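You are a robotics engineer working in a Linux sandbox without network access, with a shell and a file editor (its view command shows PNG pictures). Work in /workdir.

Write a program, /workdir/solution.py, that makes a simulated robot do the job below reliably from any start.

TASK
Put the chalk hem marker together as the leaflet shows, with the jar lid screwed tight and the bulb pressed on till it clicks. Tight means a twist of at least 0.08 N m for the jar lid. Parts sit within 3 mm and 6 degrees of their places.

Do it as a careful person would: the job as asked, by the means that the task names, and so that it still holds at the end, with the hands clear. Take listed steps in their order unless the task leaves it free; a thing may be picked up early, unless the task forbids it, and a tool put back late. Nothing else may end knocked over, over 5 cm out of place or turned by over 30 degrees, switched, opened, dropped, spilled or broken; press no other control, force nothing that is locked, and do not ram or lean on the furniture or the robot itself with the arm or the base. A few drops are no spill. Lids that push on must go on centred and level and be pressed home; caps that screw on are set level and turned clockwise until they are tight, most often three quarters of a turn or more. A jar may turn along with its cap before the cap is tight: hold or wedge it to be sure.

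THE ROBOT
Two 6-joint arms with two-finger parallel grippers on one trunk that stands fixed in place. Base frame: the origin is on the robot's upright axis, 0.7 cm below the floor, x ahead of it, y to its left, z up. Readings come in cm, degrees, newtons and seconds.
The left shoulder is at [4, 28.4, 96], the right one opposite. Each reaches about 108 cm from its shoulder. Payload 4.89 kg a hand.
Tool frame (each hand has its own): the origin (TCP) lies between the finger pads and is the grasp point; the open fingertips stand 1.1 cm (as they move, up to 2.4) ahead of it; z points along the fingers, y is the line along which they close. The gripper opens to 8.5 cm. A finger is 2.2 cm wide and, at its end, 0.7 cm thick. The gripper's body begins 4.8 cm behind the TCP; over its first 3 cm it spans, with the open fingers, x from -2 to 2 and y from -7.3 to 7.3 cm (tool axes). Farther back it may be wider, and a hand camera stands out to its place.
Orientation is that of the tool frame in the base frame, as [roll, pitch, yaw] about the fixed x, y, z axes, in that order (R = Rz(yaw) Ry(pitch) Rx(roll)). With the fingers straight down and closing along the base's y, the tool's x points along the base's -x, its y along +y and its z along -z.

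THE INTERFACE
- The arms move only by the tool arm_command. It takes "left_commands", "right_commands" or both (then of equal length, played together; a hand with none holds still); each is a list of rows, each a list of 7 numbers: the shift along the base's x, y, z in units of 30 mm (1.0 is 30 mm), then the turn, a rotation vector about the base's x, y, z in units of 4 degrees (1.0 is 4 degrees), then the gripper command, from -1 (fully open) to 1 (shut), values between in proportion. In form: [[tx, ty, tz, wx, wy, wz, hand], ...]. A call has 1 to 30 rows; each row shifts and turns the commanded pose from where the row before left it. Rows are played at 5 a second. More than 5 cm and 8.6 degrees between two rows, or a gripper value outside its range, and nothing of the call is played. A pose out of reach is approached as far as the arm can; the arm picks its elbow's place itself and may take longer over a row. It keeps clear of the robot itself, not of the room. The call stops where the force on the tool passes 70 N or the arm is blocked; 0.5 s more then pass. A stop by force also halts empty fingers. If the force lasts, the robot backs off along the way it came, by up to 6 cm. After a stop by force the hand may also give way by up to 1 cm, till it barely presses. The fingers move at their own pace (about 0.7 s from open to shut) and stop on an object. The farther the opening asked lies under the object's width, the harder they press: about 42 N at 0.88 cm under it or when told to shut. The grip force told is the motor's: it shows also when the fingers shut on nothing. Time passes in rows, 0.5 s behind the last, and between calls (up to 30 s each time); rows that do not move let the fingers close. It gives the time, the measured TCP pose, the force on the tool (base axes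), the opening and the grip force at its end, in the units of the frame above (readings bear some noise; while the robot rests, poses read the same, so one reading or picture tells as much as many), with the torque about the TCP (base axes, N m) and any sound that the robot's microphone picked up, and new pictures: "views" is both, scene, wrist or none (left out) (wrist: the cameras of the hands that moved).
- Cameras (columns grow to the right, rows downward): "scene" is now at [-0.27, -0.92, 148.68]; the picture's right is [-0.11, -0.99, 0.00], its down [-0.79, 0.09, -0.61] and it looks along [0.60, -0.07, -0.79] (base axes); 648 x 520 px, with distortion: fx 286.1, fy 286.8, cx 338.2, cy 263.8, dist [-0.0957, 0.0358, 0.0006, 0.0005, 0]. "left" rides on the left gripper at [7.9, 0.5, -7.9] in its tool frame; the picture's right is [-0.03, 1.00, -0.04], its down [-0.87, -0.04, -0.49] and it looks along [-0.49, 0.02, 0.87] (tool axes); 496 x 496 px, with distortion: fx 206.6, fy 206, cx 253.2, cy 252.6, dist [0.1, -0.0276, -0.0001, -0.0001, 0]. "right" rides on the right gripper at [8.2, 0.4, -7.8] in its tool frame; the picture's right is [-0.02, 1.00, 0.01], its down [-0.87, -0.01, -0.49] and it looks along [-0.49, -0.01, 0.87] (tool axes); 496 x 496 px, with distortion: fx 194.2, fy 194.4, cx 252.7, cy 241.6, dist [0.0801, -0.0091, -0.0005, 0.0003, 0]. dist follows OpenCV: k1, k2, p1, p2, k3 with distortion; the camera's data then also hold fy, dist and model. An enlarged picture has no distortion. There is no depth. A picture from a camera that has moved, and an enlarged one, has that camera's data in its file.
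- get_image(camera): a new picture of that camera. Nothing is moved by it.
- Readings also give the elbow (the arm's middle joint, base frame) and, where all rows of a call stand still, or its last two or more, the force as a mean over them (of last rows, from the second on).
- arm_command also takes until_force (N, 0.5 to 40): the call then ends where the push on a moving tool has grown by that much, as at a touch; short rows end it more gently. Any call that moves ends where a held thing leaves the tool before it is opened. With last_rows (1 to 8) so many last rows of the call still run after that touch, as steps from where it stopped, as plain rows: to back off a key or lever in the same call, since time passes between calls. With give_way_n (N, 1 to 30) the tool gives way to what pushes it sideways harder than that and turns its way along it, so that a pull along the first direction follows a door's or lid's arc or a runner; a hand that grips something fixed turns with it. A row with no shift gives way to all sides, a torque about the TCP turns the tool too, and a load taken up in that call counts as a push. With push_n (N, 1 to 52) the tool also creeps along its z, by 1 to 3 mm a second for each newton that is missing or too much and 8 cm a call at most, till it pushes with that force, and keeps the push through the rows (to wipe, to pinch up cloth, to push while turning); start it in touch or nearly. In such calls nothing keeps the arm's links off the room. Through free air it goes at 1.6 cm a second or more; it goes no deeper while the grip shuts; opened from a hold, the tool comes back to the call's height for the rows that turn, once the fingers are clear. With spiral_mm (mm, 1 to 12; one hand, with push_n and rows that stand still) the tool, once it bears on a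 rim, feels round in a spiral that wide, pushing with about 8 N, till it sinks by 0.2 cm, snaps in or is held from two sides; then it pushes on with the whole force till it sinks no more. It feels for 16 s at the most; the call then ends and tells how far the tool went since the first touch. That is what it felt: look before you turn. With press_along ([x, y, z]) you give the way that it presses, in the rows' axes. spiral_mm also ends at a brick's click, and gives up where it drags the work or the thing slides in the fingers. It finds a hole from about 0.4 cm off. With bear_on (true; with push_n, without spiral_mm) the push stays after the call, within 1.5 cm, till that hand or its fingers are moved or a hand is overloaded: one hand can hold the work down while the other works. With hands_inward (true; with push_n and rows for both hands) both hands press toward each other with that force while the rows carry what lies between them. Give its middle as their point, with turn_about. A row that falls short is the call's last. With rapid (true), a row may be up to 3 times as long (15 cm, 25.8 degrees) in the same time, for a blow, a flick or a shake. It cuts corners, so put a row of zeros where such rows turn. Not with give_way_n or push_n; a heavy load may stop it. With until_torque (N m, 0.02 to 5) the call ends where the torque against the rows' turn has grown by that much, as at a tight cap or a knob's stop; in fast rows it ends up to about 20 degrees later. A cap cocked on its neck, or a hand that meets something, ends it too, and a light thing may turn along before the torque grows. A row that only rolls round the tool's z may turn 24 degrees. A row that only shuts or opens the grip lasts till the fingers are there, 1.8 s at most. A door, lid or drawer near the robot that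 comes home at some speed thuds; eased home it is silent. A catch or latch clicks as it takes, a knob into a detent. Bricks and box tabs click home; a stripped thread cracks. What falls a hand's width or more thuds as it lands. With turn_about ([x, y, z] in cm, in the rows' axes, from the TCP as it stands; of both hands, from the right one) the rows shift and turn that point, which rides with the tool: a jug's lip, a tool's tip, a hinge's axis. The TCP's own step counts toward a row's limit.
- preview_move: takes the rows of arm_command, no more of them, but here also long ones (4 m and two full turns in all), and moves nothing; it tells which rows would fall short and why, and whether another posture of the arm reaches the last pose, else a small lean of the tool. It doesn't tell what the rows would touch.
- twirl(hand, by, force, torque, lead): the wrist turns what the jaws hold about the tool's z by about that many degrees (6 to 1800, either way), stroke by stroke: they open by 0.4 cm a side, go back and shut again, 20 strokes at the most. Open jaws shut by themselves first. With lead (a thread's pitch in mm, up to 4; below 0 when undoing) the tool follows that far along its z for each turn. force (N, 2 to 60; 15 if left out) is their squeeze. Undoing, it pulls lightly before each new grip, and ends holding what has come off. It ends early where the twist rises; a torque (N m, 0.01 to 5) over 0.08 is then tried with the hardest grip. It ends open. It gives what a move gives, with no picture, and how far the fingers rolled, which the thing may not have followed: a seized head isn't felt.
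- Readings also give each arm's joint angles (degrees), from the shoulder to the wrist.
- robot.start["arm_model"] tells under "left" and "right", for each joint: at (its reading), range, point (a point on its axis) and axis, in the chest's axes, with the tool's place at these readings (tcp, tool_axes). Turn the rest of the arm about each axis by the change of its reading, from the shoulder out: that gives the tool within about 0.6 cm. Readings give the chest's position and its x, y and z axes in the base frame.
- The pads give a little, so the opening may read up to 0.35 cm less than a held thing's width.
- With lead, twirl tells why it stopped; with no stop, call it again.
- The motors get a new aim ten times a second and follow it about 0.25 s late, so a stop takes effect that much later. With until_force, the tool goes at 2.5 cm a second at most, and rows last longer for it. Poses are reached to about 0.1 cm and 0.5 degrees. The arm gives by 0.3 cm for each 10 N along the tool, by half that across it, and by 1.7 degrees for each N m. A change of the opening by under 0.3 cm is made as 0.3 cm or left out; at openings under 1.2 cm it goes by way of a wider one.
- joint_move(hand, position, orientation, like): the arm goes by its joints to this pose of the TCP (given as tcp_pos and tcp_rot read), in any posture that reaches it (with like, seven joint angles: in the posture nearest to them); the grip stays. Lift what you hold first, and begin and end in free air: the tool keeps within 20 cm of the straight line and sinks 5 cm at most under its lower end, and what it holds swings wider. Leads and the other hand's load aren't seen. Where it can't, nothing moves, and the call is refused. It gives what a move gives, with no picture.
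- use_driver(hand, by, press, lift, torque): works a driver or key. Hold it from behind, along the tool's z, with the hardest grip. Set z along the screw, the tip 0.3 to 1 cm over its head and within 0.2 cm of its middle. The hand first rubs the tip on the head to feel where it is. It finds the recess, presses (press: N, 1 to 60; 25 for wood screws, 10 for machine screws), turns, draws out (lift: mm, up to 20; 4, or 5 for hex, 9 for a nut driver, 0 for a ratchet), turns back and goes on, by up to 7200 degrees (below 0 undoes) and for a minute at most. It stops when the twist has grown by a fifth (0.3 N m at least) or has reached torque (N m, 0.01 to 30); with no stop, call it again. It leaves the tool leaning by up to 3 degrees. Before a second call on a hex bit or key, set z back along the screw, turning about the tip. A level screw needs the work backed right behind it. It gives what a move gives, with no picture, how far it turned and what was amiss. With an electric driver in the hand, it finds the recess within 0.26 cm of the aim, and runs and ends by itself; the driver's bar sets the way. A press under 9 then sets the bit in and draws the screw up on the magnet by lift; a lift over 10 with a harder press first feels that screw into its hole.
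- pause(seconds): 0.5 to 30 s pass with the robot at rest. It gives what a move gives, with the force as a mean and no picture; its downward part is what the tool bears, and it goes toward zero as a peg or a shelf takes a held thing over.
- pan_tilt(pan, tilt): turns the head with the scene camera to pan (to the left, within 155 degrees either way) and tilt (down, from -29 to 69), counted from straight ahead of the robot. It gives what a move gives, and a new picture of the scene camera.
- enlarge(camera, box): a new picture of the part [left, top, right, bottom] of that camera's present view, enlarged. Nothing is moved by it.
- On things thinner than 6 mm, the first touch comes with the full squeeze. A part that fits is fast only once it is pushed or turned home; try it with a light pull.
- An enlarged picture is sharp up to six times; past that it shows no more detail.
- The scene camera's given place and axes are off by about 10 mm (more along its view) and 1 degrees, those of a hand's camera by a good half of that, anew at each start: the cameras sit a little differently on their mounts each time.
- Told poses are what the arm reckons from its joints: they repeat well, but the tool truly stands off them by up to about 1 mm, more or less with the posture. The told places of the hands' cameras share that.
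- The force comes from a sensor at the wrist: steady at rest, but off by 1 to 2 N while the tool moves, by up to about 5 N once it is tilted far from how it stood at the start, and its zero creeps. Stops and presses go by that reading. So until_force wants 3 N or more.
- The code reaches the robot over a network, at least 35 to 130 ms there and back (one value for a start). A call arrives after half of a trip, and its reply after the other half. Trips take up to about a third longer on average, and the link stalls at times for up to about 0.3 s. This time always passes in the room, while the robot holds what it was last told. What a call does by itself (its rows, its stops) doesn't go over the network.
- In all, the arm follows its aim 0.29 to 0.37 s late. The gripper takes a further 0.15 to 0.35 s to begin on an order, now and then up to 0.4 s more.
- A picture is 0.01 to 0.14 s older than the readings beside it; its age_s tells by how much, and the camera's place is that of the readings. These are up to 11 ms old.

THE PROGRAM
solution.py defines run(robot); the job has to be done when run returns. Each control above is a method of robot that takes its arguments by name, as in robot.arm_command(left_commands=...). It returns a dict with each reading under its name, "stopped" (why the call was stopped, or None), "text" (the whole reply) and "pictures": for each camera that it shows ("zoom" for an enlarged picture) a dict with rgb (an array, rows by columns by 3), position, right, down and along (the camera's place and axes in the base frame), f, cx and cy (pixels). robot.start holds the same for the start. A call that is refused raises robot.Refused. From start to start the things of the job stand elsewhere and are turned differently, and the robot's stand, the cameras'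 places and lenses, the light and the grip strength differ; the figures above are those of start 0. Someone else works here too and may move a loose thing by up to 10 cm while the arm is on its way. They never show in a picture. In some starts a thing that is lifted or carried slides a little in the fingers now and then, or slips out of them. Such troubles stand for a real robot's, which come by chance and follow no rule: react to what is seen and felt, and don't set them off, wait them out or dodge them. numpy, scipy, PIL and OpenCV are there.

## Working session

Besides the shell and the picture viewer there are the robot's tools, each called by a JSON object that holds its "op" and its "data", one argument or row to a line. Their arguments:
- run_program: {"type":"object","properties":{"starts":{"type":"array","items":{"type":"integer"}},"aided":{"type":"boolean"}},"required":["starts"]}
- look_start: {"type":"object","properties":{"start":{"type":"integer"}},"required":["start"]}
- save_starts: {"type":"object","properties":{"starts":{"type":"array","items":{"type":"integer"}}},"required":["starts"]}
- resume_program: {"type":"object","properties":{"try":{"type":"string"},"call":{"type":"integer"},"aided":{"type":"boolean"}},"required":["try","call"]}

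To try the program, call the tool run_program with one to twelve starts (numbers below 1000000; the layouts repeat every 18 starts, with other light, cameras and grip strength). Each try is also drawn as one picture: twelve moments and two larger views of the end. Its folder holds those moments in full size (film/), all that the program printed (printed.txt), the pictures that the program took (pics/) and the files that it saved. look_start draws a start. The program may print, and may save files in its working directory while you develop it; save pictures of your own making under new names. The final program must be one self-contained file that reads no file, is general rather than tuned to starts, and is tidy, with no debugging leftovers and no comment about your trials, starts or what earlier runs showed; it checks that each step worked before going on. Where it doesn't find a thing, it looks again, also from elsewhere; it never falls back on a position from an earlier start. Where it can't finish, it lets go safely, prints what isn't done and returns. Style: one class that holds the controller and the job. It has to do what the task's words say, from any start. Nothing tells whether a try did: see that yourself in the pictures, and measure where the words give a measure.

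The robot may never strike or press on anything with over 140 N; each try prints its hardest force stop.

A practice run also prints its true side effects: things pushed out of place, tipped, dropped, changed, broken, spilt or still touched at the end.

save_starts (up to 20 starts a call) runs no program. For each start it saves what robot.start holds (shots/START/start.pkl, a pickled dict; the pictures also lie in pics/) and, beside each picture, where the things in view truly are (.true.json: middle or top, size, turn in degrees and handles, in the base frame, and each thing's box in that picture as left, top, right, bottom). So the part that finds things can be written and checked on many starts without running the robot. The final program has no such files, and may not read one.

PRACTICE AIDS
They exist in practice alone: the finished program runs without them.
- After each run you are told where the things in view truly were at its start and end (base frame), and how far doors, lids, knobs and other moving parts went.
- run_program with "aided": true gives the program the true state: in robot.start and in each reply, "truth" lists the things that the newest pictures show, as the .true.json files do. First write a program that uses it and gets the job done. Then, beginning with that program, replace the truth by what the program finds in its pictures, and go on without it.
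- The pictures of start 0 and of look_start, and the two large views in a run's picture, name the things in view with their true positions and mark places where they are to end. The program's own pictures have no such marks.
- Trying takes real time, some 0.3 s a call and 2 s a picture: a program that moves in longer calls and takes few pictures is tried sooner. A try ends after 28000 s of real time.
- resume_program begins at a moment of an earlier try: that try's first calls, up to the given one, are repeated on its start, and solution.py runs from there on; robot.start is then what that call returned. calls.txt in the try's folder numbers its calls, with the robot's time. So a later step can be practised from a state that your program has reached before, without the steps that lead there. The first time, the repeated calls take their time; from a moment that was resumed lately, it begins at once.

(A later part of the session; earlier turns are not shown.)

{"op": "run_program", "data": {
  "starts": [818109,819010,819911,820812,821713,822614,823515,824416,825317]
}}

```text
start 818109: the program ran to its end; ended at 713 s after 300 calls; force stops 0; side effects: none; picture: runs/037_start818109/film.png
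truly, at the start (base frame, cm): hem marker foot middle [68.4, 2.4, 76.2], turned 114.0 degrees; ruled post middle [54.0, 10.2, 74.6], turned -58.0 degrees; nozzle slider middle [99.6, -8.7, 75.0], turned 82.0 degrees; chalk jar middle [64.2, -14.8, 76.1], turned -93.0 degrees; jar lid middle [80.8, 5.7, 74.9], turned -2.0 degrees; puffer bulb middle [85.9, -17.6, 75.5], turned -93.0 degrees; black crepe swatch middle [85.9, -37.4, 75.3], turned -40.0 degrees; post rest middle [54.8, 16.8, 74.5], turned -66.0 degrees; leaflet middle [93.0, 23.1, 86.2], turned -66.0 degrees; green satin swatch middle [94.9, -26.5, 75.3], turned -40.0 degrees; card rest middle [95.1, -32.8, 74.4], turned -40.0 degrees; grey wool swatch middle [93.6, -41.3, 75.3], turned -40.0 degrees; red satin swatch middle [102.6, -30.4, 75.3], turned -40.0 degrees
truly, at the end (base frame, cm): hem marker foot middle [73.7, -3.4, 76.2], turned 113.0 degrees; ruled post middle [74.9, -6.2, 84.6], turned -67.0 degrees; nozzle slider middle [73.1, -2.2, 89.2], turned 113.0 degrees; chalk jar middle [72.5, -0.6, 90.6], turned -157.0 degrees; jar lid middle [72.4, -0.5, 93.3], turned 103.0 degrees; puffer bulb middle [72.4, -0.4, 96.4], turned -66.0 degrees
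Trouble: the foot is not where it was.
The post is on the foot.
The slider is on the post.
The jar is on the slider.
Trouble: the lid slipped out of the fingers.
The lid is tight at 0.14 N m.
The lid is on the jar.
The bulb is on the lid.

start 819010: the program ran to its end; ended at 600 s after 234 calls; force stops 0; side effects: none; picture: runs/037_start819010/film.png
truly, at the start (base frame, cm): hem marker foot middle [55.7, 3.2, 77.0], turned -56.0 degrees; ruled post middle [51.4, 19.3, 76.9], turned 116.0 degrees; nozzle slider middle [63.7, -14.4, 75.9], turned -88.0 degrees; chalk jar middle [83.0, -5.0, 77.0], turned -111.0 degrees; jar lid middle [74.4, 2.1, 75.8], turned 140.0 degrees; puffer bulb middle [77.9, -20.0, 76.4], turned -141.0 degrees; post rest middle [51.8, 22.3, 75.5], turned -51.0 degrees; leaflet middle [90.3, 22.3, 88.9], turned -50.0 degrees
truly, at the end (base frame, cm): hem marker foot middle [60.0, 0.3, 77.0], turned -56.0 degrees; ruled post middle [58.3, 2.7, 85.1], turned 124.0 degrees; nozzle slider middle [60.6, -0.9, 89.5], turned -56.0 degrees; chalk jar middle [61.5, -2.2, 90.9], turned -146.0 degrees; jar lid middle [61.5, -2.3, 93.5], turned 78.0 degrees; puffer bulb middle [61.6, -2.4, 96.4], turned 162.0 degrees
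Trouble: the foot is not where it was.
The post is on the foot.
The slider is on the post.
The jar is on the slider.
The lid is tight at 0.15 N m.
The lid is on the jar.
The bulb is on the lid.

start 819911: the program ran to its end; ended at 493 s after 209 calls; force stops 0; side effects: none; picture: runs/037_start819911/film.png
truly, at the start (base frame, cm): hem marker foot middle [68.6, 8.4, 77.3], turned 167.0 degrees; ruled post middle [44.0, 18.4, 76.4], turned -52.0 degrees; nozzle slider middle [73.8, -15.0, 76.1], turned 110.0 degrees; chalk jar middle [64.8, -2.2, 77.2], turned -55.0 degrees; jar lid middle [89.6, -8.3, 76.0], turned -107.0 degrees; puffer bulb middle [83.0, -11.9, 76.6], turned 6.0 degrees; leaflet middle [89.0, 29.6, 87.5], turned -37.0 degrees; post rest middle [48.6, 15.1, 75.6], turned -15.0 degrees
truly, at the end (base frame, cm): hem marker foot middle [68.6, 8.4, 77.3], turned 167.0 degrees; ruled post middle [71.6, 7.7, 85.8], turned -13.0 degrees; nozzle slider middle [67.2, 8.7, 90.6], turned 167.0 degrees; chalk jar middle [65.5, 9.0, 92.0], turned -103.0 degrees; jar lid middle [65.4, 9.0, 94.7], turned 70.0 degrees; puffer bulb middle [65.3, 9.1, 97.8], turned -78.0 degrees
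The post is on the foot.
The slider is on the post.
The jar is on the slider.
The lid is tight at 0.15 N m.
The lid is on the jar.
The bulb is on the lid.

start 820812: the program ran to its end; ended at 548 s after 219 calls; force stops 0; side effects: none; picture: runs/037_start820812/film.png
truly, at the start (base frame, cm): hem marker foot middle [48.4, -0.8, 75.7], turned 168.0 degrees; ruled post middle [52.1, 29.2, 75.3], turned -76.0 degrees; nozzle slider middle [62.1, 16.1, 74.5], turned 25.0 degrees; chalk jar middle [60.3, -16.3, 75.6], turned 138.0 degrees; jar lid middle [53.9, -15.8, 74.4], turned -121.0 degrees; puffer bulb middle [41.1, 20.5, 75.0], turned 61.0 degrees; post rest middle [57.5, 30.1, 74.0], turned -74.0 degrees; black crepe swatch middle [45.8, -30.3, 74.8], turned -107.0 degrees; green satin swatch middle [59.1, -34.2, 74.8], turned -107.0 degrees; leaflet middle [83.9, 5.6, 85.8], turned -102.0 degrees; card rest middle [53.4, -36.9, 74.0], turned -107.0 degrees; grey wool swatch middle [45.2, -38.8, 74.8], turned -107.0 degrees; red satin swatch middle [58.5, -42.8, 74.8], turned -107.0 degrees
truly, at the end (base frame, cm): hem marker foot middle [48.4, -0.8, 75.7], turned 168.0 degrees; ruled post middle [51.3, -1.4, 83.8], turned -12.0 degrees; nozzle slider middle [47.1, -0.5, 88.2], turned 168.0 degrees; chalk jar middle [45.4, -0.1, 89.6], turned 168.0 degrees; jar lid middle [45.4, -0.1, 92.2], turned -56.0 degrees; puffer bulb middle [45.2, -0.1, 95.2], turned -28.0 degrees
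The post is on the foot.
The slider is on the post.
The jar is on the slider.
Trouble: the lid is not where it was.
The lid is tight at 0.15 N m.
The lid is on the jar.
The bulb is on the lid.

start 821713: the program ran to its end; ended at 570 s after 246 calls; force stops 0; side effects: none; picture: runs/037_start821713/film.png
truly, at the start (base frame, cm): hem marker foot middle [34.1, 14.9, 77.0], turned 112.0 degrees; ruled post middle [51.9, 35.0, 76.6], turned -89.0 degrees; nozzle slider middle [56.4, 9.8, 75.8], turned 22.0 degrees; chalk jar middle [44.6, -13.0, 76.9], turned 56.0 degrees; jar lid middle [38.7, -15.8, 75.7], turned -70.0 degrees; puffer bulb middle [34.6, -8.7, 76.3], turned -96.0 degrees; post rest middle [53.8, 34.9, 75.2], turned -98.0 degrees; leaflet middle [77.4, 5.2, 87.4], turned -86.0 degrees; green satin swatch middle [43.0, -32.8, 76.1], turned -94.0 degrees; card rest middle [38.0, -36.7, 75.2], turned -94.0 degrees; red satin swatch middle [44.3, -41.4, 76.1], turned -94.0 degrees
truly, at the end (base frame, cm): hem marker foot middle [34.1, 14.9, 77.0], turned 112.0 degrees; ruled post middle [35.2, 11.9, 85.6], turned -68.0 degrees; nozzle slider middle [33.5, 16.2, 90.3], turned 112.0 degrees; chalk jar middle [32.8, 17.7, 91.7], turned 112.0 degrees; jar lid middle [32.8, 17.8, 94.5], turned -60.0 degrees; puffer bulb middle [32.7, 17.9, 97.6], turned -122.0 degrees
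The post is on the foot.
The slider is on the post.
The jar is on the slider.
The lid is tight at 0.16 N m.
The lid is on the jar.
The bulb is on the lid.

start 822614: the program ran to its end; ended at 520 s after 206 calls; force stops 0; side effects: none; picture: runs/037_start822614/film.png
truly, at the start (base frame, cm): hem marker foot middle [60.0, 15.4, 75.7], turned 130.0 degrees; ruled post middle [44.9, 24.2, 75.1], turned -48.0 degrees; nozzle slider middle [71.5, -15.7, 74.6], turned -131.0 degrees; chalk jar middle [75.8, 3.1, 75.6], turned 141.0 degrees; jar lid middle [56.2, 0.9, 74.4], turned -92.0 degrees; puffer bulb middle [78.9, -19.2, 75.0], turned 173.0 degrees; leaflet middle [84.2, 30.3, 86.5], turned -44.0 degrees; post rest middle [45.2, 27.3, 74.0], turned -30.0 degrees; black crepe swatch middle [87.4, -26.8, 74.9], turned -41.0 degrees
truly, at the end (base frame, cm): hem marker foot middle [60.0, 15.4, 75.7], turned 130.0 degrees; ruled post middle [62.0, 13.0, 84.2], turned -50.0 degrees; nozzle slider middle [59.0, 16.4, 88.8], turned 130.0 degrees; chalk jar middle [57.9, 17.7, 90.2], turned -140.0 degrees; jar lid middle [57.8, 17.8, 93.0], turned 114.0 degrees; puffer bulb middle [57.7, 17.9, 96.0], turned -102.0 degrees
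The post is on the foot.
The slider is on the post.
The jar is on the slider.
The lid is tight at 0.15 N m.
The lid is on the jar.
The bulb is on the lid.

start 823515: the program ran to its end; ended at 538 s after 226 calls; force stops 0; side effects: none; picture: runs/037_start823515/film.png
truly, at the start (base frame, cm): hem marker foot middle [57.1, 4.8, 76.0], turned -125.0 degrees; ruled post middle [48.7, 17.9, 75.2], turned -46.0 degrees; nozzle slider middle [73.6, -14.6, 74.8], turned -64.0 degrees; chalk jar middle [79.2, -9.3, 75.9], turned -42.0 degrees; jar lid middle [86.9, -4.5, 74.7], turned -52.0 degrees; puffer bulb middle [72.8, 18.6, 75.3], turned 57.0 degrees; leaflet middle [82.8, 31.1, 86.2], turned -49.0 degrees; post rest middle [49.4, 20.0, 74.3], turned -20.0 degrees; black crepe swatch middle [84.9, -20.9, 75.1], turned -51.0 degrees; grey wool swatch middle [91.5, -26.2, 75.1], turned -51.0 degrees
truly, at the end (base frame, cm): hem marker foot middle [57.1, 4.8, 76.0], turned -125.0 degrees; ruled post middle [58.8, 7.3, 84.2], turned -125.0 degrees; nozzle slider middle [56.3, 3.7, 88.7], turned -125.0 degrees; chalk jar middle [55.3, 2.3, 90.1], turned -35.0 degrees; jar lid middle [55.3, 2.3, 92.7], turned 106.0 degrees; puffer bulb middle [55.2, 2.2, 95.7], turned 60.0 degrees
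The post is on the foot.
Trouble: the slider slipped out of the fingers.
The slider is on the post.
The jar is on the slider.
The lid is tight at 0.15 N m.
The lid is on the jar.
The bulb is on the lid.

start 824416: the program ran to its end; ended at 508 s after 210 calls; force stops 0; side effects: none; picture: runs/037_start824416/film.png
truly, at the start (base frame, cm): hem marker foot middle [58.6, 19.8, 76.2], turned -47.0 degrees; ruled post middle [40.0, 26.2, 75.8], turned -43.0 degrees; nozzle slider middle [49.1, 9.3, 75.0], turned -59.0 degrees; chalk jar middle [70.3, 7.5, 76.1], turned 135.0 degrees; jar lid middle [70.6, 1.4, 74.8], turned 122.0 degrees; puffer bulb middle [82.2, 4.0, 75.5], turned -11.0 degrees; post rest middle [36.7, 25.1, 74.4], turned -36.0 degrees; black crepe swatch middle [79.9, -21.0, 75.3], turned -32.0 degrees; green satin swatch middle [87.6, -8.7, 75.3], turned -32.0 degrees; leaflet middle [80.6, 36.3, 86.2], turned -33.0 degrees; card rest middle [88.6, -15.2, 74.4], turned -32.0 degrees
truly, at the end (base frame, cm): hem marker foot middle [58.6, 19.8, 76.2], turned -47.0 degrees; ruled post middle [56.4, 22.1, 84.8], turned -47.0 degrees; nozzle slider middle [59.5, 18.7, 89.5], turned -47.0 degrees; chalk jar middle [60.7, 17.5, 91.0], turned -137.0 degrees; jar lid middle [60.8, 17.4, 93.7], turned -124.0 degrees; puffer bulb middle [60.8, 17.3, 96.9], turned -74.0 degrees
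The post is on the foot.
The slider is on the post.
The jar is on the slider.
The lid is tight at 0.23 N m.
The lid is on the jar.
The bulb is on the lid.

start 825317: the program ran to its end; ended at 690 s after 263 calls; force stops 0; side effects: none; picture: runs/037_start825317/film.png
truly, at the start (base frame, cm): hem marker foot middle [69.0, 10.3, 76.9], turned -71.0 degrees; ruled post middle [57.4, 31.5, 76.7], turned -46.0 degrees; nozzle slider middle [55.4, 7.7, 75.8], turned 135.0 degrees; chalk jar middle [79.2, 15.9, 76.8], turned -159.0 degrees; jar lid middle [75.3, -2.2, 75.6], turned 0.0 degrees; puffer bulb middle [76.8, -15.2, 76.3], turned 44.0 degrees; post rest middle [54.5, 30.8, 75.3], turned -39.0 degrees; leaflet middle [89.7, 31.5, 86.8], turned -58.0 degrees; black crepe swatch middle [83.9, -26.5, 76.2], turned -29.0 degrees
truly, at the end (base frame, cm): hem marker foot middle [69.0, 10.4, 76.9], turned -71.0 degrees; ruled post middle [68.1, 13.2, 85.0], turned -71.0 degrees; nozzle slider middle [69.6, 9.1, 89.5], turned -71.0 degrees; chalk jar middle [70.2, 7.6, 90.8], turned -71.0 degrees; jar lid middle [70.2, 7.5, 93.4], turned -116.0 degrees; puffer bulb middle [70.3, 7.4, 96.4], turned 41.0 degrees
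The post is on the foot.
The slider is on the post.
Trouble: the jar slipped out of the fingers.
The jar is on the slider.
The lid is tight at 0.15 N m.
The lid is on the jar.
The bulb is on the lid.
```

```bash
cd /workdir && cmp solution.py /tmp/final2.py && cmp solution.py runs/037_start825317/solution.py && echo "tested file in place"; grep -cE "pickle|truth|imwrite|open\(" solution.py; python - <<'E'
import glob,cv2,numpy as np
t=[]
for d in sorted(glob.glob('runs/03[67]_*')):
    im=cv2.resize(cv2.imread(sorted(glob.glob(d+'/pics/*_zoom.png'))[-1]),(260,260),interpolation=cv2.INTER_AREA)
    cv2.putText(im,d[-6:],(2,16),0,.55,(0,255,255),1); t.append(im)
cv2.imwrite('/tmp/m.png',np.vstack([np.hstack(t[i:i+6]) for i in range(0,18,6)]))
E
```

```text
tested file in place
0
```

View /tmp/m.png

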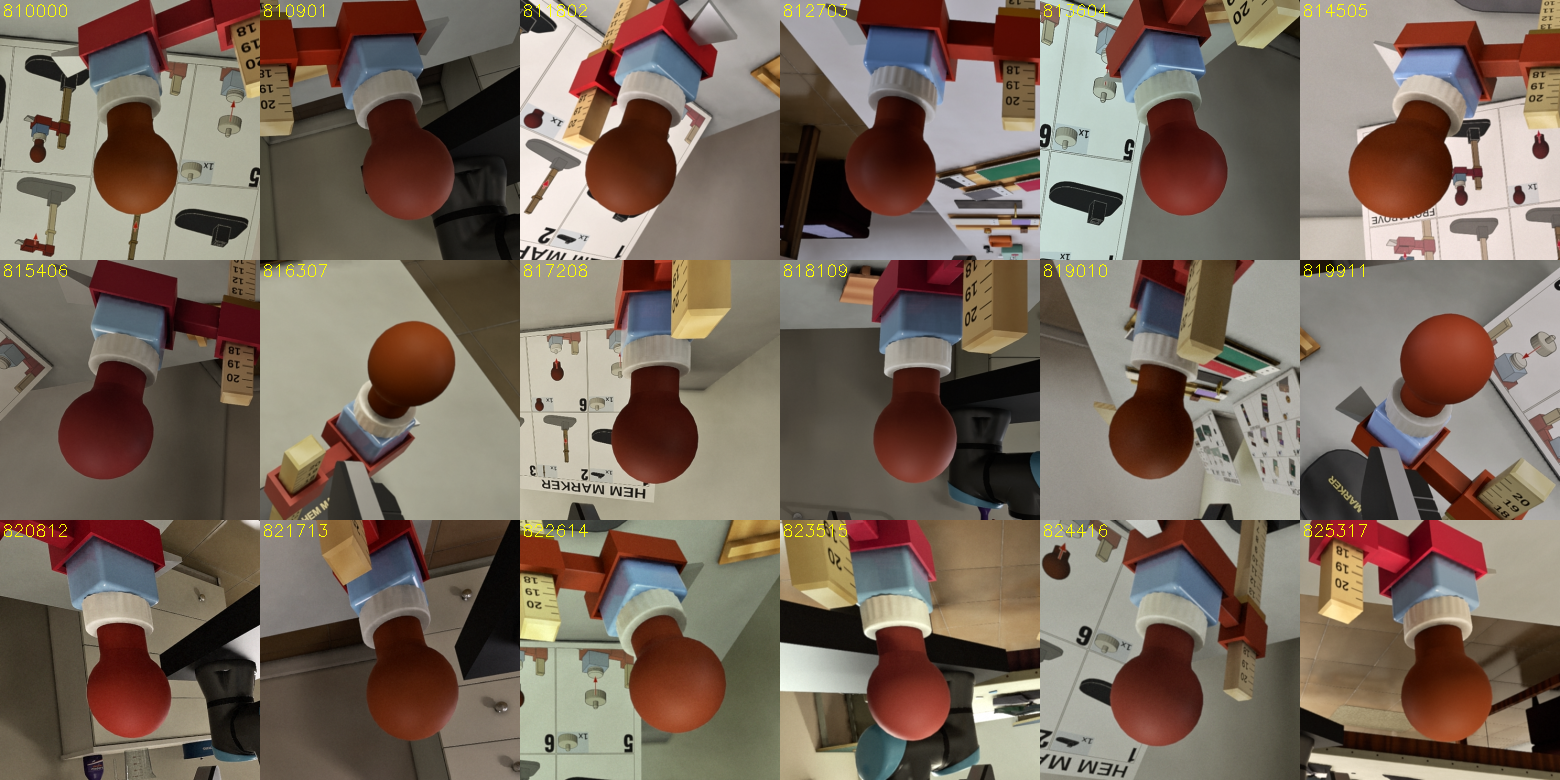

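```bash
cd /workdir && wc -l solution.py && python3 -c "import ast;ast.parse(open('solution.py').read());print('parses')" && for f in dev/final2.py runs/036_*/solution.py runs/037_*/solution.py; do [ -f "$f" ] && (cmp -s solution.py "$f" && echo "same $f" || echo "DIFF $f"); done; grep -nE "open\(|pickle|truth|imwrite|\.save\(" solution.py
```

```text
1695 solution.py
parses
same dev/final2.py
same runs/036_start810000/solution.py
same runs/036_start810901/solution.py
same runs/036_start811802/solution.py
same runs/036_start812703/solution.py
same runs/036_start813604/solution.py
same runs/036_start814505/solution.py
same runs/036_start815406/solution.py
same runs/036_start816307/solution.py
same runs/036_start817208/solution.py
same runs/037_start818109/solution.py
same runs/037_start819010/solution.py
same runs/037_start819911/solution.py
same runs/037_start820812/solution.py
same runs/037_start821713/solution.py
same runs/037_start822614/solution.py
same runs/037_start823515/solution.py
same runs/037_start824416/solution.py
same runs/037_start825317/solution.py
```

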